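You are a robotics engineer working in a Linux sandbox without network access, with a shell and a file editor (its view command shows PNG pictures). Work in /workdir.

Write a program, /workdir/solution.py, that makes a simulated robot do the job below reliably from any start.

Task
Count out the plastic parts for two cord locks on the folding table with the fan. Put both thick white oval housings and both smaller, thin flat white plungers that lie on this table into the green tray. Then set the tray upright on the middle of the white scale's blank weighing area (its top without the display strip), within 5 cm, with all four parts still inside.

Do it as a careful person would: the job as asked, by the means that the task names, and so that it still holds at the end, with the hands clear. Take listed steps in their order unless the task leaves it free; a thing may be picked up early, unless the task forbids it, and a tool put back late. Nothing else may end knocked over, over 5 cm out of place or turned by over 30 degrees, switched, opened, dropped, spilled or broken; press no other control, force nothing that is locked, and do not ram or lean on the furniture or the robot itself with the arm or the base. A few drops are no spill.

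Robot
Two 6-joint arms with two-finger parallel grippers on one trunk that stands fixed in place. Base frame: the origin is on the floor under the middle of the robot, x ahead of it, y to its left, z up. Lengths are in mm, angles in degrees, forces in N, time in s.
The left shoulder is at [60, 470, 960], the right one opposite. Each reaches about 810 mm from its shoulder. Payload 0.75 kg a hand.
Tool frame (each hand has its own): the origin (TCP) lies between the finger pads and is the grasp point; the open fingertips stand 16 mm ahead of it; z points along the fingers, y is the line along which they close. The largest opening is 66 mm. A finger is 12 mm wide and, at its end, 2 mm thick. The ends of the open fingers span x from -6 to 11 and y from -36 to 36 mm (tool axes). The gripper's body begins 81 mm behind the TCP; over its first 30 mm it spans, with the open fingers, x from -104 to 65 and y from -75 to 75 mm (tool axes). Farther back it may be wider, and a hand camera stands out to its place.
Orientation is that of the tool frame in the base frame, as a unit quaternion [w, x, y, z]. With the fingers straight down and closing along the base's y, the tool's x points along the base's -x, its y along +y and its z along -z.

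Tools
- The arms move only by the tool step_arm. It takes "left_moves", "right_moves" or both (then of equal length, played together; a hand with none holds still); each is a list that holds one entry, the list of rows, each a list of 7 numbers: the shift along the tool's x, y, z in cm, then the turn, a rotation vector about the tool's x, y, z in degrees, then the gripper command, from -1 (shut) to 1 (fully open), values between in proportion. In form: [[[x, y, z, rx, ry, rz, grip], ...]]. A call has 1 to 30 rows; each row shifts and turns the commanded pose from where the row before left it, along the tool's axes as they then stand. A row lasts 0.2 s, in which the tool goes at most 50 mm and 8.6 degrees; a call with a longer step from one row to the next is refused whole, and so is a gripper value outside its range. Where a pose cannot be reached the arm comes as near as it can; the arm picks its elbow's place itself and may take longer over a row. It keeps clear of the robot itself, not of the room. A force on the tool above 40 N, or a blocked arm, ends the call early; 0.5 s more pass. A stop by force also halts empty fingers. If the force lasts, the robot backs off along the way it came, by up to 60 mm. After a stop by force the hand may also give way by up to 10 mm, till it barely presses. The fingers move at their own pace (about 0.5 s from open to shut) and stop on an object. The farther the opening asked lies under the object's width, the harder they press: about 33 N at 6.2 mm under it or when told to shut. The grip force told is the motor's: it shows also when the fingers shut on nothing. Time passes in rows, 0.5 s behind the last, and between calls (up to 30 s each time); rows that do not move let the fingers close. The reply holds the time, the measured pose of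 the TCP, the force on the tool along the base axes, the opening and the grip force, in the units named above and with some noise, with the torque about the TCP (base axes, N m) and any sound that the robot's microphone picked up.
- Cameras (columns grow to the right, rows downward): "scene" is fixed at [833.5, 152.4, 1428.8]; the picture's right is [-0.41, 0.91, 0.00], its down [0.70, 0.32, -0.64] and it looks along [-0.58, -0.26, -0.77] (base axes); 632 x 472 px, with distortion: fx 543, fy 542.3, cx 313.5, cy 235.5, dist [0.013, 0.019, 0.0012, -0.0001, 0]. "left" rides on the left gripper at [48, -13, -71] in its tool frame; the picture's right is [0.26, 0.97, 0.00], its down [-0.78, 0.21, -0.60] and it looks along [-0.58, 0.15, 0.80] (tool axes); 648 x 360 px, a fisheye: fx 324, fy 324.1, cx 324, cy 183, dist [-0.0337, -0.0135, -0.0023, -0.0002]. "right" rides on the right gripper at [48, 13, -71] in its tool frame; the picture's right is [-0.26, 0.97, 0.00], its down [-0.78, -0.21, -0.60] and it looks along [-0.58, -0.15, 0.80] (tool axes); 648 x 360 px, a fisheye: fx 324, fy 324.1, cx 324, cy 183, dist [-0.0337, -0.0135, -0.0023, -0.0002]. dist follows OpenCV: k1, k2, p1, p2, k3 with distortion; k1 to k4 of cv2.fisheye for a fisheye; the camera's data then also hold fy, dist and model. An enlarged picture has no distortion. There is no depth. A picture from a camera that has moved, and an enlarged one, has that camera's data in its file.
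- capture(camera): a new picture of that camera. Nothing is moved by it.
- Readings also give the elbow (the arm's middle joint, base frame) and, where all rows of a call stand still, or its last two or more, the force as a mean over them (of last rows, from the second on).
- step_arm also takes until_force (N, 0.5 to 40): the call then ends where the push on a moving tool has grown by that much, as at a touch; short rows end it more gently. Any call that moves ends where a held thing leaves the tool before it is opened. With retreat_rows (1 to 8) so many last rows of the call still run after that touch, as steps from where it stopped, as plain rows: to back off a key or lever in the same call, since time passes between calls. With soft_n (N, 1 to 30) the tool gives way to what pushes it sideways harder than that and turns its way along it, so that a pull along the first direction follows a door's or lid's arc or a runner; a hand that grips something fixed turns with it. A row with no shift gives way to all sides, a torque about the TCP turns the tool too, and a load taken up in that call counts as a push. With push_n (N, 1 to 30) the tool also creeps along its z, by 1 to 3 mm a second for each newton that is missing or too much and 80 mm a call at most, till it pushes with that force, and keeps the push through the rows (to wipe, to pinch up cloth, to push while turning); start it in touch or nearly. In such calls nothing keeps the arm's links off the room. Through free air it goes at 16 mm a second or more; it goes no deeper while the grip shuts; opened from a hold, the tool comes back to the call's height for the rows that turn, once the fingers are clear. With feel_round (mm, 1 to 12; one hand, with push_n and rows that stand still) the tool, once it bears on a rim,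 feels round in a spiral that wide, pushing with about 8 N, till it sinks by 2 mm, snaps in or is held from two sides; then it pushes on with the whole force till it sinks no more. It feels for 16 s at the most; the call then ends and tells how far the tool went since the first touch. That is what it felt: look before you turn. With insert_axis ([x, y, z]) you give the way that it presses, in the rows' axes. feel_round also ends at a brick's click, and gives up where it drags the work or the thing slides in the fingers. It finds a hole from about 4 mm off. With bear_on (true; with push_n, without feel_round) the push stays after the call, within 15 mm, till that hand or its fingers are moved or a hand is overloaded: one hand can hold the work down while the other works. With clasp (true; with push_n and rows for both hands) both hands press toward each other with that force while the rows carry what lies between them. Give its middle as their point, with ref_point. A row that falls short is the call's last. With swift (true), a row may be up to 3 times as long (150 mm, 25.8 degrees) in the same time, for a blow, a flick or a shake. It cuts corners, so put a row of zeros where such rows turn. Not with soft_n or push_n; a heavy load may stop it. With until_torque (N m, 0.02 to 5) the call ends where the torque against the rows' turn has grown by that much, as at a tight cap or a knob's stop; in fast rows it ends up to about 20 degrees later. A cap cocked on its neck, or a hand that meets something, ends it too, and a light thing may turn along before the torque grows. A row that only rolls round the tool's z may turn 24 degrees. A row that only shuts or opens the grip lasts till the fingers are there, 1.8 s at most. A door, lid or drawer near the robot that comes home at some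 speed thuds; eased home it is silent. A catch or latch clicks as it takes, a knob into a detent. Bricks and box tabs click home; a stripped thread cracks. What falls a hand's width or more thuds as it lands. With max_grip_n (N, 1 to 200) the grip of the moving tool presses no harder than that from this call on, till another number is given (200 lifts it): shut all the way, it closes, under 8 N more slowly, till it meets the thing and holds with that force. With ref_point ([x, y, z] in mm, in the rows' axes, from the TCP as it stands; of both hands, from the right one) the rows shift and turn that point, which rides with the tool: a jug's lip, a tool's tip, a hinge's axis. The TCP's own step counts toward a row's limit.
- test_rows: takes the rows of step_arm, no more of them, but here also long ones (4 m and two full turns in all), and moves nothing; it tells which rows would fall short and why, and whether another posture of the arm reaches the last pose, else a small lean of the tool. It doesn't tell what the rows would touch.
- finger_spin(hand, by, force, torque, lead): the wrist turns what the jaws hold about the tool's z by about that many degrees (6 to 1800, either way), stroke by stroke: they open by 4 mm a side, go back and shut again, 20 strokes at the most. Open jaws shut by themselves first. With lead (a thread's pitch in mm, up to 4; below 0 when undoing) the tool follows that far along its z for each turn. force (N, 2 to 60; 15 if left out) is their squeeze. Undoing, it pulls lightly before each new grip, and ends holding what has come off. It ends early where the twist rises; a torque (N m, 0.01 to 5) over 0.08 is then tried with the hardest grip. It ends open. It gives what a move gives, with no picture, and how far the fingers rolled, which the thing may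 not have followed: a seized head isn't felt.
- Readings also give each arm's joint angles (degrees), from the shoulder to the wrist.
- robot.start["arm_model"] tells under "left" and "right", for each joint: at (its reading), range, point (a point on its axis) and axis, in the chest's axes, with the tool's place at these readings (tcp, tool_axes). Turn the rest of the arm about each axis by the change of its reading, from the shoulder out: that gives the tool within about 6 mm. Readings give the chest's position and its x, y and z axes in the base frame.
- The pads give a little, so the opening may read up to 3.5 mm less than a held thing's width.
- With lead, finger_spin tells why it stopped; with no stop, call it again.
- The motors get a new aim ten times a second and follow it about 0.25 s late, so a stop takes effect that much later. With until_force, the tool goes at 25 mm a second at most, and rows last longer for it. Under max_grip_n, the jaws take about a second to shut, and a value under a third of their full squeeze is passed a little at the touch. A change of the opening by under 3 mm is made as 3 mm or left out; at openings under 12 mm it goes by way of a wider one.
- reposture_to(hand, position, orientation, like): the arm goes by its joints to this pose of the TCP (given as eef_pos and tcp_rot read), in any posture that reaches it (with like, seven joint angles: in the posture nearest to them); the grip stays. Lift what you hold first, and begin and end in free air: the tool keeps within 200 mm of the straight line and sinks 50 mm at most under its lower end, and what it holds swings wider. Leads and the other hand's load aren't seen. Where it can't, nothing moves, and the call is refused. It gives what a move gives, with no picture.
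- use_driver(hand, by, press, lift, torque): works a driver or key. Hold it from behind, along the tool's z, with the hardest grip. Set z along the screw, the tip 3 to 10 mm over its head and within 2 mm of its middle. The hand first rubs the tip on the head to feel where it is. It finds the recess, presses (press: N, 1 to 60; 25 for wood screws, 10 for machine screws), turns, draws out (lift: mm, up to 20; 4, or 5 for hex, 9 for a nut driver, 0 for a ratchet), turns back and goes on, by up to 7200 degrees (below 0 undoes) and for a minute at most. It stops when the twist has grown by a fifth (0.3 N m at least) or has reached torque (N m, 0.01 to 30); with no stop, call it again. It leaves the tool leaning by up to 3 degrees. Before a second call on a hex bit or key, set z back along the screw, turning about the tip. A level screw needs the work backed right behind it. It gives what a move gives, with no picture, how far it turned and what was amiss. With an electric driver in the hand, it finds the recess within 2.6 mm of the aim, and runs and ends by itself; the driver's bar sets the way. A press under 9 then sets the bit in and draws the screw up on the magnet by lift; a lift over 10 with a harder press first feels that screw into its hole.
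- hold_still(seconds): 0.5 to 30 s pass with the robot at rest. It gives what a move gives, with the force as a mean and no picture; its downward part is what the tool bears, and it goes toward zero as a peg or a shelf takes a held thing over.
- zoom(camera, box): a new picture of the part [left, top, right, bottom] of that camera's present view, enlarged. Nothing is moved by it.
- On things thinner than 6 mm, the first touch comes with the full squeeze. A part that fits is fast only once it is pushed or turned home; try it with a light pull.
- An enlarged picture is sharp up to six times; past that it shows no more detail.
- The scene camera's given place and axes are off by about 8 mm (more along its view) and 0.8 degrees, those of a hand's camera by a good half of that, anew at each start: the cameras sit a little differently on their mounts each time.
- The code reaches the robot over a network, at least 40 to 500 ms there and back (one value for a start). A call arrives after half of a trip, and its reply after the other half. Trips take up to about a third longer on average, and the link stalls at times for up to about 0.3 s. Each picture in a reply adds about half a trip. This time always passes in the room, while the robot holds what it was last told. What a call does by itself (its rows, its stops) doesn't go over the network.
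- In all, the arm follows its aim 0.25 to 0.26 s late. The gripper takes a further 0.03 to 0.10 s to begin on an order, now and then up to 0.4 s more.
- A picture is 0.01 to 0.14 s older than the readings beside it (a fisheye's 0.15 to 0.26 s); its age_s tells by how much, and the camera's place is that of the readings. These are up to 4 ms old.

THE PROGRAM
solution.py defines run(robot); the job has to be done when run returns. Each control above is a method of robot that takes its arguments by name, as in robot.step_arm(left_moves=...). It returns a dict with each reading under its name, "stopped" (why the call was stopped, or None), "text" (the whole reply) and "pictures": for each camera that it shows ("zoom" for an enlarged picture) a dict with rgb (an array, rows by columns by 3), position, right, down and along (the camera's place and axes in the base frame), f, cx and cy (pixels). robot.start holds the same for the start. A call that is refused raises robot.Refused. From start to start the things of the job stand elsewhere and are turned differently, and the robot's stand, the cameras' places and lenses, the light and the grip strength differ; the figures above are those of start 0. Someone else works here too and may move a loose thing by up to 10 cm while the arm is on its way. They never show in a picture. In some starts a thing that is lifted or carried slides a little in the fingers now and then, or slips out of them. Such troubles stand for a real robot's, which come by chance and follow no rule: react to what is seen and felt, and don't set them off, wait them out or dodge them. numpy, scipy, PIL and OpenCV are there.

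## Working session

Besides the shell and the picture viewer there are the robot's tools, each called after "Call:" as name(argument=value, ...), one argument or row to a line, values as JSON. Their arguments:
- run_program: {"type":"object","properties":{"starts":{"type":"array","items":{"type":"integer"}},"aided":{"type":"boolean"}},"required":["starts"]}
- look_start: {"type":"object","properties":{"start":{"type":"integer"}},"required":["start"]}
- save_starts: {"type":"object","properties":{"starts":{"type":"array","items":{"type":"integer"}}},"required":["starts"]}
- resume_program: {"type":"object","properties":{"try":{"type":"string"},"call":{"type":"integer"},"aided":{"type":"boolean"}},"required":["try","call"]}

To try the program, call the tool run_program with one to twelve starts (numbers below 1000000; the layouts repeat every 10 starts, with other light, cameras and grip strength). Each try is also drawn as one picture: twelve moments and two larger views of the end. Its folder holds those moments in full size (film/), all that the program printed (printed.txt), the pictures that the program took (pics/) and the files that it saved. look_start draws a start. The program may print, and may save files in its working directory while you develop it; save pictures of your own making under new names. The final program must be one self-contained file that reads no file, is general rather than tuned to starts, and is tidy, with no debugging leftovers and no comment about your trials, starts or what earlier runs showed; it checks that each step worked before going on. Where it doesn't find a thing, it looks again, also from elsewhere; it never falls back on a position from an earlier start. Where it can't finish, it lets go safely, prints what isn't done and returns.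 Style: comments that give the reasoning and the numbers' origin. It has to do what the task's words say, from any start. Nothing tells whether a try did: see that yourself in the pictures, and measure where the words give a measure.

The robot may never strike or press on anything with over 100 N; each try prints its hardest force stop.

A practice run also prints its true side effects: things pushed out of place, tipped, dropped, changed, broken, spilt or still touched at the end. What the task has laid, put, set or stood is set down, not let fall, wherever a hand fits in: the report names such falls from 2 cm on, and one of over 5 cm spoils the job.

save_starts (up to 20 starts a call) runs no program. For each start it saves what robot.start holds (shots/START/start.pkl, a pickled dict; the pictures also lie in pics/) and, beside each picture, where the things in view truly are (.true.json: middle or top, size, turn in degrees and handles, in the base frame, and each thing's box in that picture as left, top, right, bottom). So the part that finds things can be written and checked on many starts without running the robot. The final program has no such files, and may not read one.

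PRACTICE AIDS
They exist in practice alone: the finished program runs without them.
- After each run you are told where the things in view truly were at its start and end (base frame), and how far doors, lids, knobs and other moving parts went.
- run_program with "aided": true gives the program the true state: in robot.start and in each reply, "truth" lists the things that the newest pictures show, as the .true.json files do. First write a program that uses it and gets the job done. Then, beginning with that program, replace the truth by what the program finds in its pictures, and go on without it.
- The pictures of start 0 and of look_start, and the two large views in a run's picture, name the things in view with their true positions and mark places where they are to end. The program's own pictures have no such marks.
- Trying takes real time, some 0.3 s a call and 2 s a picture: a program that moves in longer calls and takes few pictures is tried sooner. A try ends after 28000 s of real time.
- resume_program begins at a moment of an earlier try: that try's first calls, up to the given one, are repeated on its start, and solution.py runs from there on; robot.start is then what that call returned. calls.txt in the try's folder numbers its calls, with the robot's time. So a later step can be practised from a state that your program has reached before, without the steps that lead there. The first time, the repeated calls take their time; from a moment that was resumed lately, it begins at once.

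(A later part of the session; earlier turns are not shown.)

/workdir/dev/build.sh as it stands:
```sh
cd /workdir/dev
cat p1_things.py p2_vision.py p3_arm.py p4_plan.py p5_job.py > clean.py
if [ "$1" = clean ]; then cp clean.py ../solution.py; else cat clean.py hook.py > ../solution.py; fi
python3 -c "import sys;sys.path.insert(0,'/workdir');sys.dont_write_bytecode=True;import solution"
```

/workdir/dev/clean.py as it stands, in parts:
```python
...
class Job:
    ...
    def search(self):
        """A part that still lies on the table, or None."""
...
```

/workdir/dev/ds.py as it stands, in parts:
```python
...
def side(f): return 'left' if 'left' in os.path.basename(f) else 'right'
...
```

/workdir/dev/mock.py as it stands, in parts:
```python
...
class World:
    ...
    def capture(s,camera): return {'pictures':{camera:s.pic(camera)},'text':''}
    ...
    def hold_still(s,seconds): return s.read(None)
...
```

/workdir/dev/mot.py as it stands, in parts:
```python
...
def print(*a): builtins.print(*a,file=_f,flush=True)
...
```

```bash
cd /workdir/dev; mkdir -p bak21 && cp p*.py clean.py bak21/; cat > /workdir/solution.py <<'EOF'
import numpy as np
from scipy.spatial.transform import Rotation
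def run(robot):
    r = robot.capture(camera="scene")
    s = robot.hold_still(seconds=0.5)
    R = Rotation.from_quat(np.roll(s["right_tcp_rot"], -1)).as_matrix()
    print("tip read", np.round(np.array(s["right_eef_pos"]) + R @ [5.5, 0, 16], 1), "z axis", np.round(R[:, 2], 2), s["right_joint angles"], s["right_wrist_force"], s["right_gripper_width"])
    T = r["truth"]
    if isinstance(T, dict):
        T = T.get('things') or [t for v in T.values() for t in (v['things'] if isinstance(v, dict) else v)]
    for t in T:
        if "housing" in t["name"] or t["name"] in ("green parts tray", "kitchen scale"):
            print({k: v for k, v in t.items() if k in ("name", "centre", "tilt", "foot_top_z", "yaw")})
EOF
grep -h "HELD" /workdir/runs/0{13,14,18,20}_*/log.txt | sed 's/=>.*//' | python3 -c "
import sys,re,numpy as np
A=[]
for l in sys.stdin:
    m=re.search(r'tip \[\s*(\S+)\s+(\S+)\s+([\d.]+)\s*\].*tilt (\S+) foot (\S+)',l)
    if m: A.append([float(m[3]),float(m[5]),float(m[4]) if m[4]!='None' else 0])
A=np.array(A);print(len(A));print('tip',np.percentile(A[:,0],[0,5,25,50,75,95,100]));print('foot',np.percentile(A[:,1],[0,5,25,50,75,95,100]));print('foot-tip',np.percentile(A[:,1]-A[:,0],[0,5,25,50,75,95,100]))
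"; grep -h "steer" /workdir/runs/018_*/log.txt | cut -c1-200 | head -50
```

```text
121
tip [742.8 743.6 744.4 745.  748.9 752.2 761.7]
foot [731. 736. 741. 743. 745. 751. 761.]
foot-tip [-13.6  -8.4  -4.3  -3.1  -1.6  -0.1   2.5]
   steer left [713.7, 713.6] P([414.3  24.9 713.7] h-1 t17) err [ 1.6 -0.1 -0.1]
   steer left [744.1, 744.8, 744.8, 748.7, 744.8, 744.1, 744.4] P([402.9 -38.  745. ] h-86 t31) err [-1.2  0.8 -0.6]
   steer right [745.2, 746.9, 745.5, 745.6, 745.0] P([430.   -9.4 745. ] h51 t24) err [-0.4 -1.1 -0. ]
   steer right [743.6, 747.4, 743.9, 744.6, 745.1, 744.6, 745.7] P([381.2 -10.6 745. ] h85 t10) err [ 1.1 -0.1  0.7]
   steer left [745.5, 750.4] P([431.9 -42.2 745. ] h-54 t24) err [-49.6  24.4   0.8]
   steer left [753.4, 754.7, 754.3, 752.7, 755.1, 754.1, 754.2, 755.3] P([493.  234.6 754.1] h-3 t17) err [-0.  -1.1  1.2]
   steer right [714.5, 714.3, 714.2, 714.0, 713.8] P([328.7   8.4 714.5] h-7 t17) err [-0.5 -1.4 -0.7]
   steer right [743.8, 743.4, 743.2, 743.4, 745.2, 743.6, 744.4, 744.7, 743.1] P([330.1  53.8 745. ] h63 t17) err [  0.8 -30.1  -0.6]
   steer right [742.7, 741.9, 742.6, 743.9, 742.5, 744.7, 743.4, 743.6, 744.4] P([330.1  53.8 745. ] h63 t17) err [-0.9 -1.1 -0.6]
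   steer right [744.1, 746.7, 740.4, 743.3, 744.5, 743.9, 745.1, 744.7, 744.2, 743.7, 746.6, 743.6, 744.4] P([297.6  29.3 745. ] h95 t10) err [ 0.6 -0.9 -0.6]
   steer right [714.0, 714.1] P([428.8 -44.6 714. ] h13 t25) err [ 0.7 -2.   0.2]
   steer right [744.4, 745.6, 748.4, 744.4, 743.5, 743.7, 746.2] P([ 458.5 -110.3  745. ] h42 t17) err [-1.2  0.2  1.2]
   steer right [745.2, 747.0, 745.9, 748.0, 745.0, 744.4] P([428.7 -90.4 745. ] h16 t10) err [ 0.2  0.1 -0.6]
   steer right [745.5, 746.7, 744.6, 744.9, 744.1, 744.9, 743.9] P([ 444.6 -146.5  745. ] h70 t0) err [ 0.2  0.9 -1.1]
   steer right [745.8, 747.7, 745.5, 745.6, 745.2, 744.6, 745.3] P([453.4 -85.2 745. ] h74 t24) err [-0.8 -0.5  0.3]
   steer right [754.3, 753.5, 754.4, 754.7, 754.6] P([315.2 -65.3 754. ] h96 t12) err [-0.4 -0.6  0.6]
   steer left [753.0, 752.7, 754.5, 753.9, 753.3, 755.3, 754.9, 755.1] P([483.4 186.3 754.2] h1 t12) err [-2.5 -0.2  0.8]
   steer left [714.4, 714.1, 714.6] P([406.2  40.8 714.4] h-2 t17) err [-1.5 -0.3  0.2]
   steer right [742.6, 746.7, 743.5, 743.2, 744.2] P([400.8   3.7 745. ] h54 t17) err [-0.7  0.6 -0.8]
   steer right [744.7, 746.3, 744.6, 744.8, 743.4, 744.7, 744.4] P([366.8 -23.4 745. ] h85 t10) err [-1.6  0.3 -0.6]
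   steer left [745.4, 747.1, 745.1, 745.7, 745.0] P([401.6 -39.1 745. ] h-86 t31) err [-1.5 -0.6 -0. ]
   steer right [743.9, 744.0, 744.6, 751.8, 742.8] P([424.8  -7.7 745. ] h52 t24) err [-0.3  0.3 -2.2]
   steer left [753.0, 753.1, 754.3, 754.8, 752.8, 755.5, 754.6, 756.2] P([486.2 227.7 755.4] h-0 t12) err [-0.6  0.3  0.8]
   steer right [744.7, 745.0, 745.2, 744.0, 744.2, 743.8, 744.5] P([398.5 -74.7 745. ] h79 t0) err [-0.6  0.3 -0.5]
   steer right [744.9, 745.9, 745.1, 745.1, 744.3, 744.9, 745.2, 743.5] P([398.8 -21.  745. ] h83 t17) err [-0.6 -0.1 -1.5]
   steer right [743.9, 747.8, 744.1, 743.5, 745.4] P([408.2 -50.3 745. ] h20 t17) err [0.5 0.6 0.4]
   steer left [753.5, 756.5, 754.0, 755.1, 754.9, 755.7, 755.2] P([396.3 157.4 754.7] h-98 t17) err [-0.7 -0.9  0.5]
   steer left [762.1, 764.5, 764.7, 763.7, 763.0, 761.7] P([415.3 133.4 763. ] h-13 t10) err [ 0.6 -0.5 -1.3]
   steer left [752.4, 755.3] P([386.4 129.3 754.5] h-96 t12) err [-3.7  1.4  0.8]
   steer left [715.3, 715.3] P([463.3  31.  715.3] h3 t25) err [ 1.  -0.1 -0. ]
   steer right [744.1, 748.9, 744.1, 744.6, 743.6] P([467.1 -24.7 745. ] h18 t24) err [ 1.1 -0.3 -1.4]
   steer right [745.3, 746.0, 744.7, 745.0, 744.9, 744.2, 745.5] P([443.9 -60.8 745. ] h77 t10) err [ 0.6 -0.5  0.5]
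   steer right [745.3, 743.2, 744.7, 752.7, 749.3, 749.1, 745.1] P([448.2 -10.2 745. ] h80 t24) err [-0.6  1.1  0.1]
   steer right [743.0, 744.7, 743.0, 742.8, 748.1, 745.0, 745.8] P([463.5   8.3 745. ] h50 t31) err [-1.1 -0.4  0.8]
   steer right [755.3, 754.5, 756.1, 756.0] P([335.4 -12.1 755.3] h88 t17) err [ 0.7 -0.3  0.6]
   steer left [757.4, 757.9, 757.8, 756.3, 757.8, 757.3, 755.1, 756.6, 755.7] P([446.9 181.6 755.7] h-98 t17) err [-0.1 -0.7  0.1]
   steer right [713.1, 713.2, 713.4] P([442.2 -74.9 713.1] h-13 t17) err [-0.1  0.2  0.3]
   steer right [743.1, 744.3, 742.6, 743.2, 743.9, 744.5, 744.3, 743.7, 744.2] P([450.9 -37.8 745. ] h78 t17) err [-0.5 -0.6 -0.8]
   steer right [744.5, 748.8, 744.5, 743.7, 742.9, 745.0, 745.3] P([472.8   5.5 745. ] h49 t24) err [0.5 0.6 0.3]
   steer left [742.8, 746.0, 748.7, 745.8, 744.6] P([448.7   7.7 745. ] h-20 t17) err [-0.8 -0.1 -0.4]
   steer right [744.1, 749.0, 744.0, 743.9, 745.1] P([465.2 -12.9 745. ] h48 t24) err [-0.5 -0.1  0.1]
   steer left [754.6, 756.4, 754.6, 755.8, 754.9, 756.7, 755.3, 755.6] P([557.  252.3 755.7] h-8 t25) err [ 0.9 -0.5 -0.1]
   steer right [742.8, 743.4, 741.9, 743.2, 743.9, 744.0, 742.7, 744.5, 744.3, 743.3] P([367.  -78.2 745. ] h22 t10) err [ 0.3 -1.2 -1.7]
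   steer right [743.4, 744.3, 741.7] P([ 378.9 -112.4  745. ] h78 t0) err [-13.2 -24.2  -1.6]
   steer left [746.0, 746.7, 746.7, 748.8, 745.4, 745.0, 744.5] P([389.9 -41.5 745. ] h-57 t17) err [-0.3  1.3 -0.5]
   steer right [745.7, 746.8, 748.3, 744.5, 745.8] P([387.6 -86.4 745. ] h19 t10) err [0.7 2.  0.8]
   steer left [755.7, 757.0, 754.9, 755.6, 757.3, 756.4, 756.8, 755.2, 755.6, 756.5] P([430.8 259.7 755.5] h12 t17) err [-0.5 -1.5  1. ]
   steer left [714.0, 714.2, 713.8] P([438.1  65.6 714. ] h2 t17) err [ 1.   0.5 -0.2]
   steer left [744.0, 750.6, 742.0, 742.9, 744.1] P([439.8   0.1 745. ] h-21 t24) err [ 0.2  1.3 -0.9]
   steer right [745.1, 747.2, 745.7, 745.1, 744.6, 745.1, 743.9, 744.5, 745.7] P([428.8 -33.9 745. ] h80 t10) err [-0.8 -0.6  0.7]
```

Call:
resume_program(
  try="021_start301",
  call=266,
  aided=true,
)

```text
start 301: the program ran to its end; ended at 323 s after 2 calls; force stops 0; side effects: housing is still touched; picture: runs/022_start301/film.png
truly, at the start (base frame, mm): cord lock housing middle [269.0, 103.0, 704.0], turned -44.0 degrees; pass tray top [401.0, -37.0, 704.0], turned -2.0 degrees; cord lock plunger middle [354.0, -261.0, 702.0], turned 69.0 degrees; cord lock housing middle [366.0, -358.0, 704.0], turned 97.0 degrees; cord lock plunger middle [329.0, -210.0, 702.0], turned 76.0 degrees; green parts tray middle [401.0, -37.0, 717.0], turned -2.0 degrees; kitchen scale pan top [488.0, 140.0, 718.0], turned -90.0 degrees; beaker of tea middle [400.0, -500.0, 753.0], turned -90.0 degrees; kitchen scale tare button middle [384.0, 85.0, 719.0], slid to -0.0 (shut 0.0, open 2.0); desk fan vanes middle [696.0, -256.0, 965.0], turned to -0.0 degrees (shut 0.0, open 180.0); kitchen scale middle [470.0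, 140.0, 709.0], turned -90.0 degrees; spray bottle trigger middle [406.0, -614.0, 925.0], turned to -0.0 degrees (shut 0.0, open 20.0); desk fan middle [689.0, -215.0, 899.0], turned 10.0 degrees; folding table middle [550.0, -251.0, 350.0], turned -84.0 degrees; desk fan speed dial middle [701.0, -284.0, 747.0], turned to 0.0 degrees (shut 0.0, open 120.0); spray bottle middle [410.0, -650.0, 835.0], turned -84.0 degrees
truly, at the end (base frame, mm): cord lock housing middle [410.0, 28.0, 708.0], turned -81.0 degrees; pass tray top [432.0, 15.0, 704.0], turned -2.0 degrees; cord lock plunger middle [432.0, 33.0, 706.0], turned 177.0 degrees; cord lock housing middle [448.0, -51.0, 737.0], turned -129.0 degrees; cord lock plunger middle [431.0, 2.0, 706.0], turned 174.0 degrees; green parts tray middle [432.0, 15.0, 718.0], turned -2.0 degrees; kitchen scale pan top [489.0, 151.0, 718.0], turned -92.0 degrees; kitchen scale tare button middle [383.0, 99.0, 719.0], slid to -0.0 (shut 0.0, open 2.0); kitchen scale middle [471.0, 151.0, 709.0], turned -92.0 degrees; folding table middle [550.0, -251.0, 350.0], turned -84.0 degrees; desk fan middle [689.0, -215.0, 899.0], turned 10.0 degrees; desk fan speed dial middle [701.0, -284.0, 747.0], turned to 0.0 degrees (shut 0.0, open 120.0); desk fan vanes middle [696.0, -256.0, 965.0], turned to 0.0 degrees (shut 0.0, open 180.0)
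truly, parts that move: kitchen scale tare button slides from 0 (shut) to 2 (open) mm: -0 at the start, -0 to -0 on the way, -0 at the end; desk fan vanes turns from 0 (shut) to 180 (open) degrees: -0 at the start, -0 to -0 on the way, 0 at the end; spray bottle trigger turns from 0 (shut) to 20 (open) degrees: -0 at the start, -0 to -0 on the way, -0 at the end; desk fan speed dial turns from 0 (shut) to 120 (open) degrees: 0 at the start, 0 to 0 on the way, 0 at the end
tip read [445.6 -47.9 739. ] z axis [ 0.27  0.3  -0.91] [47.6, 45.7, 0.0, 83.2, 0.1, 27.3, -0.4] [-10.2, -12.8, 7.0] 14.8
{'name': 'cord lock housing', 'centre': [410.0, 28.0, 708.0], 'yaw': -82.0, 'tilt': 0, 'foot_top_z': [704.0, 712.0]}
{'name': 'cord lock housing', 'centre': [448.0, -51.0, 737.0], 'yaw': -129.0, 'tilt': 11, 'foot_top_z': [731.0, 743.0]}
{'name': 'green parts tray', 'centre': [432.0, 15.0, 718.0], 'yaw': -2.0, 'tilt': 0, 'foot_top_z': [700.0, 735.0]}
{'name': 'kitchen scale', 'centre': [471.0, 151.0, 709.0], 'yaw': -92.0, 'tilt': 0, 'foot_top_z': [700.0, 718.0]}
```

```bash
cd /workdir/dev; cat p4_plan.py
```

```text
# -------------------------------------------------------------------------------------- planning

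# Choices are ranked by cost. A margin that is just kept costs 10, one that is broken FORBIDDEN.
FORBIDDEN = 100.0
SHOULDER_Y = 470.0    # either shoulder's distance from the robot's middle
MAX_TWIST = 140.0     # the wrist rolls 175 degrees either way, and a tilt takes up some of that
# The least gap and the gap that is ample. Where there is no other way, a finger may graze a light thing.
GAPS = {HOUSING: (-2, 8), PLUNGER: (-2, 8), TRAY: (-3, 14), SCALE: (-1, 12), BUTTON: (3, 15), FAN: (3, 35)}
FINGER_PLAY = 12.0    # opening beyond a part's width: twice the arm's error of 3 mm, on each side
WALL_OPENING = 36.0   # passes the tray's rim with about 12 mm to spare on each side
WALL_DEPTH = 23.0     # how far the fingers reach down the 32 mm wall; they stay above the parts
LEVEL_ROLL = 12.0     # holds the tray level: its wall leans out by 5 degrees, and it droops by 7 in the pads


def margin_cost(gap, least, ample):
    return 10 * ramp(gap, ample, least) ** 2 + (FORBIDDEN + least - gap) * (gap < least)


@dataclass(eq=False)
class Choice:
    cost: float
    arm: Arm
    pose: Pose
    thing: Thing = None
    span: float = 0.0      # of a part, along the line on which the fingers close
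    hold: tuple = ()       # of the tray: the arguments of wall_pose


def cheapest(choices, purpose=None):
    """The best choice that keeps all margins; None if there is none, or a setback if a purpose is named."""
    best = min((c for c in choices if c.cost < FORBIDDEN), key=lambda c: c.cost, default=None)
    if purpose and not best:
        raise Setback("there is no safe way to " + purpose)
    return best


def wall_pose(tray, wall, offset, way, lean):
    """The pose that pinches the wall facing `wall` (own axes), with the camera looking along it one `way`."""
    outward = tray.yaw + wall
    half = (TRAY.width if wall % 180 else TRAY.length) / 2 - TRAY_FLANGE
    rim = tray.xy + half * toward(outward) + offset * toward(outward + 90)
    R = attitude(outward + 90 * way, lean, -way * LEVEL_ROLL)
    return Pose.putting(TIP - WALL_DEPTH * Z, np.append(rim, tray.top), R)


def wall_look(arm, pinch):
    """The pose, turned like the pinch, that sees its place on the rim and most of the tray round it."""
    return Pose.putting(arm.sight(210), pinch.of(TIP - WALL_DEPTH * Z), pinch.R)


def rest_place(arm):
    """Above the table's near edge on the arm's own side: 100 mm over the bench, out of the other's way."""
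    return np.array([265.0, np.copysign(290, arm.shoulder[1]), 950.0])


def rest_pose(arm, watched):
    """At the rest place, with the camera turned to a point of the table."""
    def aim(pose):
        eye = pose.of(arm.sight(0))
        line = np.append(watched, TABLE_Z) - eye
        return (pose.of(arm.sight(1)) - eye) @ line / norm(line)

    return max((Pose(rest_place(arm), attitude(heading, lean))
                for heading in range(-85, 86, 5) for lean in (0, 10, 20)), key=aim)


class Room:
    """Where things are believed to be, and how a hand can move among them."""

    def __init__(self):
        self.tray = self.scale = self.fan = None
        self.posts = []
        self.places = grid(FIELD_MIDDLE, FIELD_HALF + 80, 4)
        self.inland = None   # how far inside the table's edge these places lie
        self.contents = []   # the parts in the tray
        self.nearby = []     # the parts on the table in the last close look
        self.tried = []      # the poses of all grasps so far, and of looks and ways down that failed

    def support(self, xy):
        """Height under a tray at xy. It begins to ride up where its floor reaches the scale's edge."""
        return TABLE_Z + SCALE.height * ramp(self.scale.beside(xy), TRAY.width / 2 - TRAY_WALL, 0)

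    def move_tray(self, tray):
        """Note that the tray has moved, with what lies in it."""
        old, self.tray = self.tray, tray
        self.contents = [replace(part, xy=tray.at(old.own(part.xy)), base=tray.base + TRAY_FLOOR,
                                 yaw=part.yaw + tray.yaw - old.yaw) for part in self.contents]

    def cost(self, arm, pose, opening, ignored=()):
        tilt, twist = arm.tilt_and_twist(pose)
        cost = (2 * margin_cost(MAX_STRETCH - arm.stretch(pose), 0, 45) + margin_cost(MAX_TWIST - abs(twist), 0, 50)
                + abs(twist) / 90 + (norm(tilt) / 18) ** 2)
        # Near a straight wrist the forearm would have to roll over, and the hand lags far behind meanwhile.
        cost += margin_cost(arm.wrist_bend(pose), 12, 25)
        if cost >= FORBIDDEN:
            return cost
        points = pose.of(hand_points(opening))
        button = self.scale and Thing(BUTTON, self.scale.at(TARE_BUTTON))
        for thing in (self.tray, self.scale, button, self.fan, *self.contents, *self.nearby):
            if thing and thing not in ignored:
                cost += 3 * margin_cost(thing.gap(points), *GAPS[thing.shape])
        if self.posts:
            # They are placed too roughly to forbid anything.
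            cost += 30 * ramp(min(post.gap(points) for post in self.posts), 45, -15) ** 2
        if self.fan:
            # The hand also has to come down to the pose, from 60 mm above.
            heads = self.fan.foot + (FAN_HEAD_HEIGHT - np.array([[0], [30], [60]])) * Z
            cost += 3 * margin_cost(norm(points[:, None] - heads).min() - FAN_HEAD_RADIUS, -5, 65)
        cost += margin_cost(np.maximum(points[:, 0] - BENCH_X, points[:, 2] - BENCH_Z).min(), 12, 40)
        # The other hand is at its rest place, within 125 mm of a point 80 mm above its grasp point.
        return cost + margin_cost(norm(points - rest_place(arm) * [1, -1, 1] - 80 * Z).min() - 125, 0, 50)

    def doubt(self, pose):
        """A pose that comes up again has failed before, so it gives way to other good ones."""
        return 8 * sum(norm(pose.p - other.p) < 25 and pose.angle_to(other) < 35 for other in self.tried)

    def route(self, arm, goal):
        """The goal, after a detour point if that is clearer. A load stays low, so a slip does no harm."""
        start = arm.pose
        middle = arm.between(start, goal, 2)[0]

        def cost(via):
            poses = arm.between(start, via, 5) + arm.between(via, goal, 5)
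            costs = [self.cost(arm, pose, max(arm.opening, 25)) for pose in poses]
            if arm.holding and arm.width > 6:
                # A white part that slipped onto the white scale would be hard to find again.
                costs = np.add(costs, [20 * (self.scale.beside(pose.of(TIP)) < 15) for pose in poses])
            return np.mean(costs) + norm(via.p - middle.p) / 50

        detours = itertools.product((0, -60, 60, -120), (0, -80, 80), (0,) if arm.holding else (0, 70))
        return min((middle.shifted(np.array(detour)) for detour in detours), key=cost), goal

    def looks(self, arm, point, distance):
        """Poses from which the camera sees the point between the open fingers, and past tray and scale."""
        radial = bearing(point - arm.shoulder)
        screens = [thing for thing in (self.tray, self.scale) if thing.beside(point) > -20]
        for twist, lean in itertools.product((0, -30, 30, -60, 60, -90, 90), (-10, 0, 10, 20)):
            pose = Pose.putting(arm.sight(distance), point, attitude(radial + twist, lean))
            line = pose.of(np.linspace(arm.sight(distance - 20), arm.sight(distance - 70), 6))
            hidden = sum(ramp(np.maximum(t.beside(line), line[:, 2] - t.top).min(), 20, -20) for t in screens)
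            # The camera looks forward as it is, so leaning back gives the steeper view.
            yield Choice(self.cost(arm, pose, OPEN) + lean / 8 + 40 * hidden + self.doubt(pose), arm, pose)

    def part_grasps(self, arm, part, skews=(0, -10, 10)):
        """Across or along the part. The fingers turn it straight if they come down askew."""
        shape = part.shape
        for quarter, skew, lean in itertools.product(range(4), skews, (-20, -10, 0, 10, 20, 30)):
            span = round(np.abs(toward(90 * quarter + skew)) @ [shape.width, shape.length]
                         - 2 * shape.corner * (np.abs(toward(skew)).sum() - 1))
            pose = Pose.putting(TIP, part.foot, attitude(part.yaw + 90 * quarter + skew, lean))
            # The housing's ends are round, and the plunger has its pin on a long side.
            uneven = quarter % 2 == (shape is HOUSING)
            cost = max(self.cost(arm, pose.shifted(-back * pose.R[:, 2]), span + FINGER_PLAY, [part])
                       for back in (0, 20, 40, 60))
            # A hand that leans back would have to tip the part to reach into the tray.
            cost += 4 * uneven + (skew / 7) ** 2 + max(-lean, 0) / 8
            yield Choice(cost + self.doubt(pose), arm, pose, part, span)

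    def ways_down(self, grasp, point):
        """Poses that bring the held part to the point. It lies flat if the hand leans as it did in the grasp."""
        arm = grasp.arm
        radial, level = bearing(point - arm.shoulder), lean_of(grasp.pose.R)
        for twist, lean in itertools.product((0, -30, 30), (-10, 0, 10, 17, 24, 31)):
            pose = Pose.putting(TIP, point, attitude(radial + twist, lean))
            cost = self.cost(arm, pose, grasp.span + FINGER_PLAY, self.contents)
            yield Choice(cost + ((lean - level) / 11) ** 2 + self.doubt(pose), arm, pose)

    def part_places(self, grasp):
        """Poses that lay the part in the tray: 24 mm or more from its walls, and apart so that all show."""
        for spot in itertools.product((-36, -27, 0, 27, 36), (-22, -14, 0, 14, 22)):
            point = np.append(self.tray.at(spot), self.tray.base + TRAY_FLOOR)
            # The four spots halfway to the corners come first, as they leave most room for the next part.
            crowding = (margin_cost(-self.tray.beside(point) - TRAY_WALL, 22, 32) + 3 * spot.count(0)
                        + sum(50 * ramp(p.beside(point), 26, 0) ** 2 for p in self.contents))
            for way in self.ways_down(grasp, point):
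                yield replace(way, cost=way.cost + crowding)

    def stops(self, thing):
        """Free places where one arm can leave the thing for the other, the easiest for both first."""
        room_needed = thing.shape.length / 2 + 40
        free = self.inland > room_needed
        for other in (self.tray, self.scale, self.fan, *self.nearby):
            if other and other is not thing:
                free &= other.beside(self.places) > room_needed
        places = self.places[::5, ::5][free[::5, ::5]]
        reach = np.hypot(places[:, 0], np.abs(places[:, 1]) + SHOULDER_Y)
        return [replace(thing, xy=xy, base=TABLE_Z) for xy in places[np.argsort(reach)]
                if norm(xy - thing.xy) > 30][:30]

    def tray_grasps(self, arm, goal):
        """Holds on the tray's wall with which the arm can both lift it and set it down as `goal`."""
        for hold in itertools.product((0, 90, 180, 270), (0, -15, 15), (1, -1), (0, -12, 12, -22, 22)):
            wall, offset, *_ = hold
            # The middle of a long wall gives the tray's weight the shortest lever.
            cost = 3 * (wall % 180 == 0) + abs(offset) / 5
            start, end = wall_pose(self.tray, *hold), wall_pose(goal, *hold)
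            cost += (max(self.cost(arm, start, WALL_OPENING, [self.tray, *self.contents]),
                         self.cost(arm, wall_look(arm, start), OPEN, self.contents))
                     + self.cost(arm, end, WALL_OPENING, [self.tray, self.scale, *self.contents]))
            # The two arms' cameras may disagree by 25 mm, so that much reach is kept in hand.
            cost += margin_cost(MAX_STRETCH - max(arm.stretch(start), arm.stretch(end)), 15, 40)
            yield Choice(cost + self.doubt(start), arm, start, goal, hold=hold)
```

```bash
cd /workdir/dev; sh build.sh clean; grep -B14 -A3 "HELD" ../runs/018_start200/log.txt | cut -c1-210 | head -42; grep -c HELD ../runs/*/log.txt | grep -v ":0" | cut -d/ -f3 | cut -c1-3 | sort | uniq -c
```

```text
   find_parts pic25 -> [housing(296,41 y64 b0 s0.88 err[4 2])]
   move left P([295.   34.8 712. ] h-118 t21) err [-2.3  4.5 -4.5] F [  9.9 -14.7 -10.3] 
   move left P([292.6  39.3 712. ] h-118 t20) err [ 1.1 -0.   0.3] F [  9.1 -13.2 -11.3] 
   move left P([294.9  39.3 711.7] h-118 t20) err [-1.4 -0.1  1.2] F [-5.9  6.7 -2.8] 
   touch left [712.9, 714.2, 713.4, 711.8, 708.5, 704.6, 704.1, 701.9, 701.5, 701.6] xyerr [ 1.5 -1.8] z 701.5 F [-2.5  4.   7.4]
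   FELT -0.3 total 1.2 lean 20
   find_parts pic26 -> [housing(295,41 y64 b0 s0.87 err[3 2]) plunger(276,41 y56 b0 s0.57 err[-16   2]!TYPE)]
   grip left 0 -> 14.8 P([296.2  37.2 702. ] h-118 t21)
>> lay_in_tray  C(1.9 left P([289.3  43.  700. ] h-118 t20) 16  st454)  call 76 t=116
   cheapest -> C(7.7 left P([402.9 -38.  703. ] h-86 t31)   st528)
   move left P([296.2  37.2 745. ] h-118 t21) err [-0.6  2.7 -4.2] F [  9.9 -12.8 -10. ] 
   move left P([295.7  40.  745. ] h-118 t20) err [-0.5  0.7 -0.9] F [  8.5 -10.3 -10. ] 
   steer left [744.1, 744.8, 744.8, 748.7, 744.8, 744.1, 744.4] P([402.9 -38.  745. ] h-86 t31) err [-1.2  0.8 -0.6]
   follow -> None
   HELD tip [401.6 -37.1 744.4] true part [400.0, -38.0, 745.0] tilt 11 foot 739.0 true tray [411.0, -27.0, 717.0] => tray in arm frame [412.6 -26.1] believed [403.9 -24. ]
   fit_outline pic29 -> ('tray(412,-24 y-4 b0 s0.28 err[1 3])', array([ 0.5, -0.3]), -0.2)
   move left P([411.3 -38.2 745. ] h-86 t31) err [-0.7 -0.8  0.3] F [-15.5  16.3   4.8] 
   ease left [745.3, 736.5, 731.0, 721.4, 715.1] err [-0.7 -0.3  0.1] F [-13.3  16.8   7.2]
--
   find_parts pic40 -> [plunger(376,-119 y287 b0 s0.93 err[-4  6])]
   move right P([ 376.6 -119.   714.2] h17 t10) err [-1.1  1.3  1.2] F [-9.  -9.8  5.9] 
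   find_parts pic41 -> [plunger(375,-119 y287 b0 s0.93 err[-5  6])]
   move right P([ 375.6 -119.   711.2] h17 t10) err [ 0.9 -0.4  0.4] F [-6.6 -8.5  6.3] 
   touch right [711.6, 708.9, 706.9, 704.5, 703.9, 701.0, 700.5, 700.5] xyerr [0.4 1.3] z 700.5 F [0.7 1.3 8.3]
   FELT -0.4 total -0.4 lean 10
   find_parts pic42 -> [plunger(374,-119 y287 b0 s0.90 err[-6  6])]
   grip right 0 -> 17.4 P([ 376.3 -117.4  700.8] h17 t10)
>> lay_in_tray  C(0.6 right P([ 380.6 -125.8  700. ] h17 t10) 18  st445)  call 137 t=183
   cheapest -> C(6.7 right P([430.   -9.4 703. ] h51 t24)   st511)
   move right P([ 376.3 -117.4  745. ] h17 t10) err [-2.2 -2.9 -4.4] F [ 8.4 10.3 -9.5] 
   move right P([ 374.1 -120.3  745. ] h17 t10) err [-0.2 -0.2  0.2] F [ 8.3  7.2 -9.6] 
   steer right [745.2, 746.9, 745.5, 745.6, 745.0] P([430.   -9.4 745. ] h51 t24) err [-0.4 -1.1 -0. ]
   follow -> None
   HELD tip [429.6 -10.4 745. ] true part [434.0, -15.0, 745.0] tilt 14 foot 742.0 true tray [404.0, -21.0, 717.0] => tray in arm frame [399.6 -16.4] believed [402.  -21.1]
   fit_outline pic45 -> ('tray(398,-18 y-3 b0 s0.35 err[-6  3])', array([-1.2,  1. ]), 0.3)
   move right P([426.1  -5.4 745. ] h51 t24) err [ 0.7  2.4 -0. ] F [-11.8 -15.1   5. ] 
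   ease right [745.0, 738.5, 729.1, 720.5, 714.6] err [ 0.1 -0.2 -0.4] F [-12.5 -12.5   6.1]
--
   find_parts pic56 -> [housing(430,-141 y26 b0 s0.94 err[-4  5])]
   move right P([ 431.2 -140.8  714.2] h26 t10) err [-0.  -0.2  0.6] F [ -9.5 -11.3   6.5] 
   find_parts pic57 -> [housing(430,-142 y26 b0 s0.92 err[-4  4])]
   move right P([ 430.7 -141.3  711.2] h26 t10) err [1.1 1.6 1.2] F [-2.2 -2.6  6.1] 
      6 010
      6 011
     10 012
     10 013
     10 014
     10 018
      2 020
```

```bash
cd /workdir/dev; cat > hreg.py <<'EOF'
import sys,re,glob,numpy as np
np.set_printoptions(precision=2,suppress=True,linewidth=200)
P=r'P\(\[\s*(\S+)\s+(\S+)\s+([\d.]+)\s*\] h(\S+) t(\d+)\)'
A=[];N=[]
for f in sorted(glob.glob('../runs/*/log.txt')):
    if f.split('/')[2][:3]<sys.argv[1]: continue
    tot=lean=None;g=p=None
    for l in open(f):
        m=re.search(r'FELT (\S+) total (\S+) lean (\S+)',l)
        if m: tot,lean=float(m[2]),float(m[3])
        m=re.search(r'grip \w+ 0 -> (\S+) '+P,l)
        if m: w,gz=float(m[1]),float(m[4])
        m=re.search(r'>> lay_in_tray\s+C\(\S+ (\w+) '+P+r'.*st(\d+)',l)
        if m: side=m[1];g=[float(v) for v in m.groups()[1:]]
        m=re.search(r'cheapest -> C\(\S+ (\w+) '+P+r'.*st(\d+)',l)
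        if m: p=[float(v) for v in m.groups()[1:]]
        m=re.search(r'HELD tip \[\s*(\S+)\s+(\S+)\s+([\d.]+)\s*\] true part \[(\S+), (\S+), (\S+)\] tilt (\S+) foot (\S+)',l)
        if m and g and p and float(m[8])>720:
            sh=np.array([60,470 if side=='left' else -470])
            tw=lambda q:(q[3]-np.degrees(np.arctan2(q[1]-sh[1],q[0]-sh[0]))+180)%360-180
            A.append([float(m[8])-float(m[3]),tot,lean,p[4],tw(g),tw(p),g[5],p[5],gz-700,float(m[7]),w,float(m[8])]);N.append(f.split('/')[2]+side[0])
A=np.array(A);y=A[:,0];print(len(A),'mean',y.mean(),'sd',y.std())
c=np.cos;r=np.radians
F={'tot':A[:,1],'lean_g':A[:,2],'lean_p':A[:,3],'dlean':abs(A[:,3]-A[:,2]),'radial dlean':A[:,3]*c(r(A[:,5]))-A[:,2]*c(r(A[:,4])),'dst':(A[:,7]-A[:,6])/10,'gz':A[:,8],'dtw':abs(A[:,4]-A[:,5])/10}
for k,v in F.items(): print(k,'corr %.2f slope %.3f'%(np.corrcoef(v,y)[0,1],np.polyfit(v,y,1)[0]))
for ks in (list(F),['gz','radial dlean'],['gz','dlean'],['gz','radial dlean','tot'],['gz','radial dlean','dst']):
    X=np.c_[np.ones(len(y)),np.array([F[k] for k in ks]).T];b=np.linalg.lstsq(X,y,rcond=None)[0];e=y-X@b;print(ks,b,'sd',e.std(),np.percentile(e,[0,2,10,90,98,100]))
print('d tot lean_g lean_p tw_g tw_p st_g st_p gz tilt w foot')
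for i in list(np.argsort(y)[:14])+list(np.argsort(y)[-4:]): print(N[i],A[i])
EOF
python3 hreg.py 012
```

```text
161 mean -3.4875776397515486 sd 2.8297171415381657
tot corr 0.45 slope 0.951
lean_g corr -0.06 slope -0.014
lean_p corr -0.47 slope -0.147
dlean corr -0.38 slope -0.111
radial dlean corr -0.50 slope -0.136
dst corr -0.04 slope -0.021
gz corr -0.25 slope -0.800
dtw corr 0.16 slope 0.159
['tot', 'lean_g', 'lean_p', 'dlean', 'radial dlean', 'dst', 'gz', 'dtw'] [ 0.3   0.73 -0.07  0.04 -0.1  -0.12 -0.12 -1.19  0.08] sd 1.8273305931707664 [-4.82 -3.82 -2.53  2.02  3.77  4.63]
['gz', 'radial dlean'] [-0.71 -1.28 -0.16] sd 2.1982003151115177 [-5.94 -5.08 -2.94  2.59  4.51  7.41]
['gz', 'dlean'] [-0.79 -1.23 -0.14] sd 2.4046495265646723 [-8.34 -6.42 -2.14  1.97  5.41  9.49]
['gz', 'radial dlean', 'tot'] [-1.04 -1.18 -0.14  0.74] sd 1.971469358330988 [-5.13 -3.89 -2.49  2.65  3.79  5.15]
['gz', 'radial dlean', 'dst'] [ 0.22 -1.5  -0.16 -0.1 ] sd 2.1506685004958364 [-5.98 -5.1  -2.75  2.33  4.39  7.5 ]
d tot lean_g lean_p tw_g tw_p st_g st_p gz tilt w foot
014_start101l [-13.6   -3.2   -9.    24.    16.41  -0.42 477.   547.     1.3   34.    15.   731.  ]
020_start211r [ -12.8    -4.3    30.     24.   -108.58   -0.46  383.    549.      2.3    11.     14.7   737.  ]
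020_start201l [-12.8   -4.7  -20.    10.    21.74 -29.93 498.   536.     1.7   32.    14.8  732.  ]
013_start101l [-12.3   -2.8  -10.    24.    16.4   -0.42 477.   549.     0.7   33.    15.   734.  ]
012_start101l [-11.7   -3.   -10.    24.    16.42  -0.36 476.   547.     1.    34.    15.   735.  ]
013_start109r [-11.5   -2.8   30.    31.   -65.68  -0.18 501.   531.     2.7    4.    14.5  738.  ]
012_start109r [-10.4   -2.4   30.    31.   -62.42  -0.15 500.   524.     2.3    1.    14.8  738.  ]
020_start201r [ -9.6   -1.7  -20.    10.    71.1   30.13 368.   542.     1.6   23.    14.8  735.  ]
018_start201r [ -8.4   -1.6  -20.    10.    71.04  30.45 368.   527.     1.8   30.    15.1  736.  ]
013_start114l [ -8.3    0.6  -10.    24.    36.63   0.48 444.   544.     0.9   33.    14.9  742.  ]
014_start124l [ -8.1    0.8  -10.    24.    36.71  -0.38 446.   541.     0.8   33.    15.   736.  ]
013_start105r [ -8.1   -1.1    0.    24.   -34.29 -30.42 429.   541.    -0.2   22.    17.3  739.  ]
014_start105r [ -8.    -1.2    0.    24.   -35.29 -30.4  429.   541.     0.    24.    17.3  737.  ]
014_start115r [ -7.9   -0.4   30.    24.    16.14 -30.26 522.   539.     2.2    9.    14.7  737.  ]
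013_start117r [  0.7   -0.4    0.     0.    -9.03  30.41 376.   478.    -0.2    1.    17.4  750.  ]
018_start207r [  1.7    3.   -20.    10.    90.77 -29.92 450.   537.     1.6    7.    14.7  745.  ]
012_start107r [  2.1   3.1 -20.   10.   91.1 -30.1 450.  531.    1.9   7.   16.6 749. ]
013_start117r [  2.5    3.   -20.    10.    76.55 -29.7  467.   534.     1.6    8.    14.8  751.  ]
```

```bash
cd /workdir/dev; cat >> hreg.py <<'EOF'
print('simple models: residual of foot - reckoned')
for k in (0,.5,.75,1):
    for L in (0,5,8,11):
        e=y-(k*A[:,1]-A[:,8]-L*np.sin(r(abs(A[:,3]-A[:,2]))))
        print('forget %.2f lever %d mean %.1f sd %.2f'%(k,L,e.mean(),e.std()),np.percentile(e,[0,2,10,50,90,98,100]))
B=[]
for f in sorted(glob.glob('../runs/*/log.txt')):
    if f.split('/')[2][:3]<sys.argv[1]: continue
    last={};tot=None
    for l in open(f):
        m=re.search(r'FELT (\S+) total (\S+)',l)
        if m: tot=float(m[2])
        m=re.search(r'>> lay_in_tray\s+C\(\S+ (\w+)',l)
        if m:
            if m[1] in last: B.append([last[m[1]],tot])
            last[m[1]]=tot
B=np.array(B);print('pick to pick',len(B),np.polyfit(B[:,0],B[:,1],1),np.corrcoef(B.T)[0,1],B.std(0))
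EOF
python3 hreg.py 012 | tail -18; grep -n "height_error" p*.py; grep -n "def traded_area" -A22 p2_vision.py; cat ed.py; sed -n 1,60p p1_things.py
```

```text
simple models: residual of foot - reckoned
forget 0.00 lever 0 mean -2.7 sd 2.75 [-12.3  -10.66  -6.6   -2.4    0.     1.36   4.1 ]
forget 0.00 lever 5 mean -1.7 sd 2.47 [-9.98 -8.69 -4.6  -1.43  0.57  2.62  6.6 ]
forget 0.00 lever 8 mean -1.0 sd 2.42 [-9.66 -7.78 -3.18 -0.78  1.02  4.03  8.1 ]
forget 0.00 lever 11 mean -0.4 sd 2.46 [-9.35 -6.17 -2.63 -0.29  1.72  5.53  9.6 ]
forget 0.50 lever 0 mean -2.8 sd 2.52 [-10.7   -8.67  -6.2   -2.4    0.15   1.28   2.6 ]
forget 0.50 lever 5 mean -1.7 sd 2.22 [-7.98 -7.21 -4.65 -1.44  0.85  2.12  5.1 ]
forget 0.50 lever 8 mean -1.1 sd 2.18 [-7.51 -6.22 -3.52 -0.94  1.26  3.56  6.6 ]
forget 0.50 lever 11 mean -0.4 sd 2.24 [-7.21 -4.64 -3.1  -0.48  1.82  5.07  8.1 ]
forget 0.75 lever 0 mean -2.8 sd 2.46 [-9.9  -8.41 -6.3  -2.45  0.1   1.47  1.85]
forget 0.75 lever 5 mean -1.7 sd 2.17 [-7.18 -6.59 -4.62 -1.59  1.17  2.01  4.35]
forget 0.75 lever 8 mean -1.1 sd 2.13 [-6.56 -5.49 -3.75 -1.1   1.5   3.33  5.85]
forget 0.75 lever 11 mean -0.5 sd 2.19 [-6.51 -4.21 -3.18 -0.53  2.12  4.84  7.35]
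forget 1.00 lever 0 mean -2.8 sd 2.45 [-9.1  -8.58 -6.   -2.6   0.2   1.4   2.1 ]
forget 1.00 lever 5 mean -1.8 sd 2.17 [-6.87 -5.99 -4.78 -1.78  1.32  2.33  3.6 ]
forget 1.00 lever 8 mean -1.1 sd 2.13 [-5.86 -5.43 -3.85 -1.11  1.77  3.23  5.1 ]
forget 1.00 lever 11 mean -0.5 sd 2.20 [-5.81 -4.39 -3.11 -0.59  2.17  4.65  6.6 ]
pick to pick 100 [0.16 0.21] 0.17112310467005334 [1.34 1.22]
p3_arm.py:148:        self.height_error = 0.0        # the fingertips' height reading less TABLE_Z when on the table
p3_arm.py:154:        return Pose(np.array(self.reading[self.side + "_eef_pos"]) - self.height_error * Z,
p3_arm.py:317:        self.height_error += error
p3_arm.py:328:        return View(picture, self.pose.R @ self.mount_error - self.height_error * Z)
p3_arm.py:333:            error, score = find_mount_error(View(picture, -self.height_error * Z), self.pose, self.width)
p5_job.py:101:                arm.height_error /= 2   # about half of what was felt belongs to that posture alone
155:def traded_area(before, after, thing):
156-    """The area in which the thing's colour and the table's have changed places between two views."""
157-    xy = grid(thing.xy, thing.shape.length, 2)
158-    (own, table), (own_now, table_now) = (
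159-        [view.from_above(layer, xy, thing.top) > 0.7 for layer in (view.colours_of(thing.shape)[0], view.table)]
160-        for view in (before, after))
161-    # The opening takes away the seams that blur leaves along edges.
162-    return 4 * ndimage.binary_opening((own & table_now | table & own_now) & (thing.beside(xy) < 40)).sum()
163-
164-
165-def face_scale(view, scale):
166-    """The scale with its x pointing away from the display, or None if the dark tare button isn't seen."""
167-    xy = grid(scale.xy, 140, 1.5)
168-    pale = view.from_above(view.paleness, xy, scale.top)
169-    # The button is 19 mm across and has white all round it, which a fingertip in front of the scale has not.
170-    around = cv2.erode(pale, disc(12) - np.pad(disc(10), 2))
171-    spots = (around - correlate(pale, disc(5) / disc(5).sum())) / (pale.max() + 1)
172-    ways = [scale, replace(scale, yaw=scale.yaw + 180)]
173-    darkness = [spots[norm(xy - way.at(TARE_BUTTON)) < 12].max() for way in ways]
174-    return ways[int(np.argmax(darkness))] if max(darkness) > max(0.15, 2 * min(darkness)) else None
175-
176-
177-def find_table(views, xy):
def sub(f,*pairs):
    s=open(f).read()
    for a,b in pairs:
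        assert s.count(a)==1,(f,s.count(a),a)
        s=s.replace(a,b)
    open(f,'w').write(s)
def block(f,start,end,new):
    s=open(f).read();assert s.count(start)==1,(start,s.count(start))
    i=s.index(start);j=s.index(end,i) if end else len(s)
    open(f,'w').write(s[:i]+new+s[j:])
"""Put two cord-lock housings and two plungers into the green tray, then set the tray on the scale.

The job runs in rounds. Each round looks into the tray and does the next thing that is missing, so a
part that slipped or a thing that someone moved is met as it is seen. The scene camera only tells
roughly where things are. All aiming is done with the working hand's camera and from close by, where
the few degrees of error in the arm's readings come to a millimetre or two. Heights are felt.

Lengths are in mm and angles in degrees, in the base frame unless a comment says "tool".
"""
import itertools
from collections import Counter
from copy import copy
from dataclasses import dataclass, replace
from functools import cached_property, lru_cache

import cv2
import numpy as np
from scipy import ndimage
from scipy.optimize import least_squares
from scipy.spatial.transform import Rotation

X, Y, Z = np.eye(3)


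class Setback(Exception):
    """A step did not work; the next round looks afresh."""


# ------------------------------------------------------------------------------------ the things

@dataclass(frozen=True)
class Shape:
    """A rounded rectangle with a height. Its length lies along the thing's own x."""
    name: str
    length: float
    width: float
    corner: float
    height: float
    sections: tuple = ((0, 0),)   # depths under the top, each with the outline's inset there


# The things' own measures. The table's height is only a first guess: every grasp feels for it.
TABLE_Z = 700.0
HOUSING = Shape("housing", 24, 16, 7, 8, ((0, 2.2), (1.2, 0.7), (4, 0), (6.8, 0.7)))
PLUNGER = Shape("plunger", 17.5, 12, 2, 3.5, ((0, 0), (3.2, 0)))
TRAY = Shape("tray", 140, 110, 17, 35, ((0, 0), (3, 0), (17, 5), (25, 6), (33, 7)))
SCALE = Shape("scale", 220, 170, 20, 18, ((0, 2.5),))   # its x points away from the display strip
BUTTON = Shape("tare button", 20, 20, 10, 22)
FAN = Shape("fan", 212, 212, 106, 10)                   # the edge of its round foot
POST = Shape("beaker", 60, 60, 30, 110)                 # a piece of a standing thing such as the beaker
WANTED = {HOUSING: 2, PLUNGER: 2}
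HOLE_PITCH, HOLE_RADIUS = 10.0, 2.3           # the two cord holes of either part
PLUNGER_HOLES_OFF_AXIS = 2.2
TRAY_FLOOR = 3.0                              # above its underside
TRAY_FLANGE, TRAY_WALL = 6.0, 9.0             # from the rim's outer edge to the wall's top, and to its foot
BLANK_MIDDLE = (18.0, 0.0)                    # the display strip takes 36 mm of the scale's length
TARE_BUTTON = (-86.0, -55.0)
FAN_HEAD_HEIGHT, FAN_HEAD_RADIUS = 265, 142   # a ball round guard and motor, whichever way they face

# The part of the table's plane that is searched: all that the arms reach, and the fan behind it.
```

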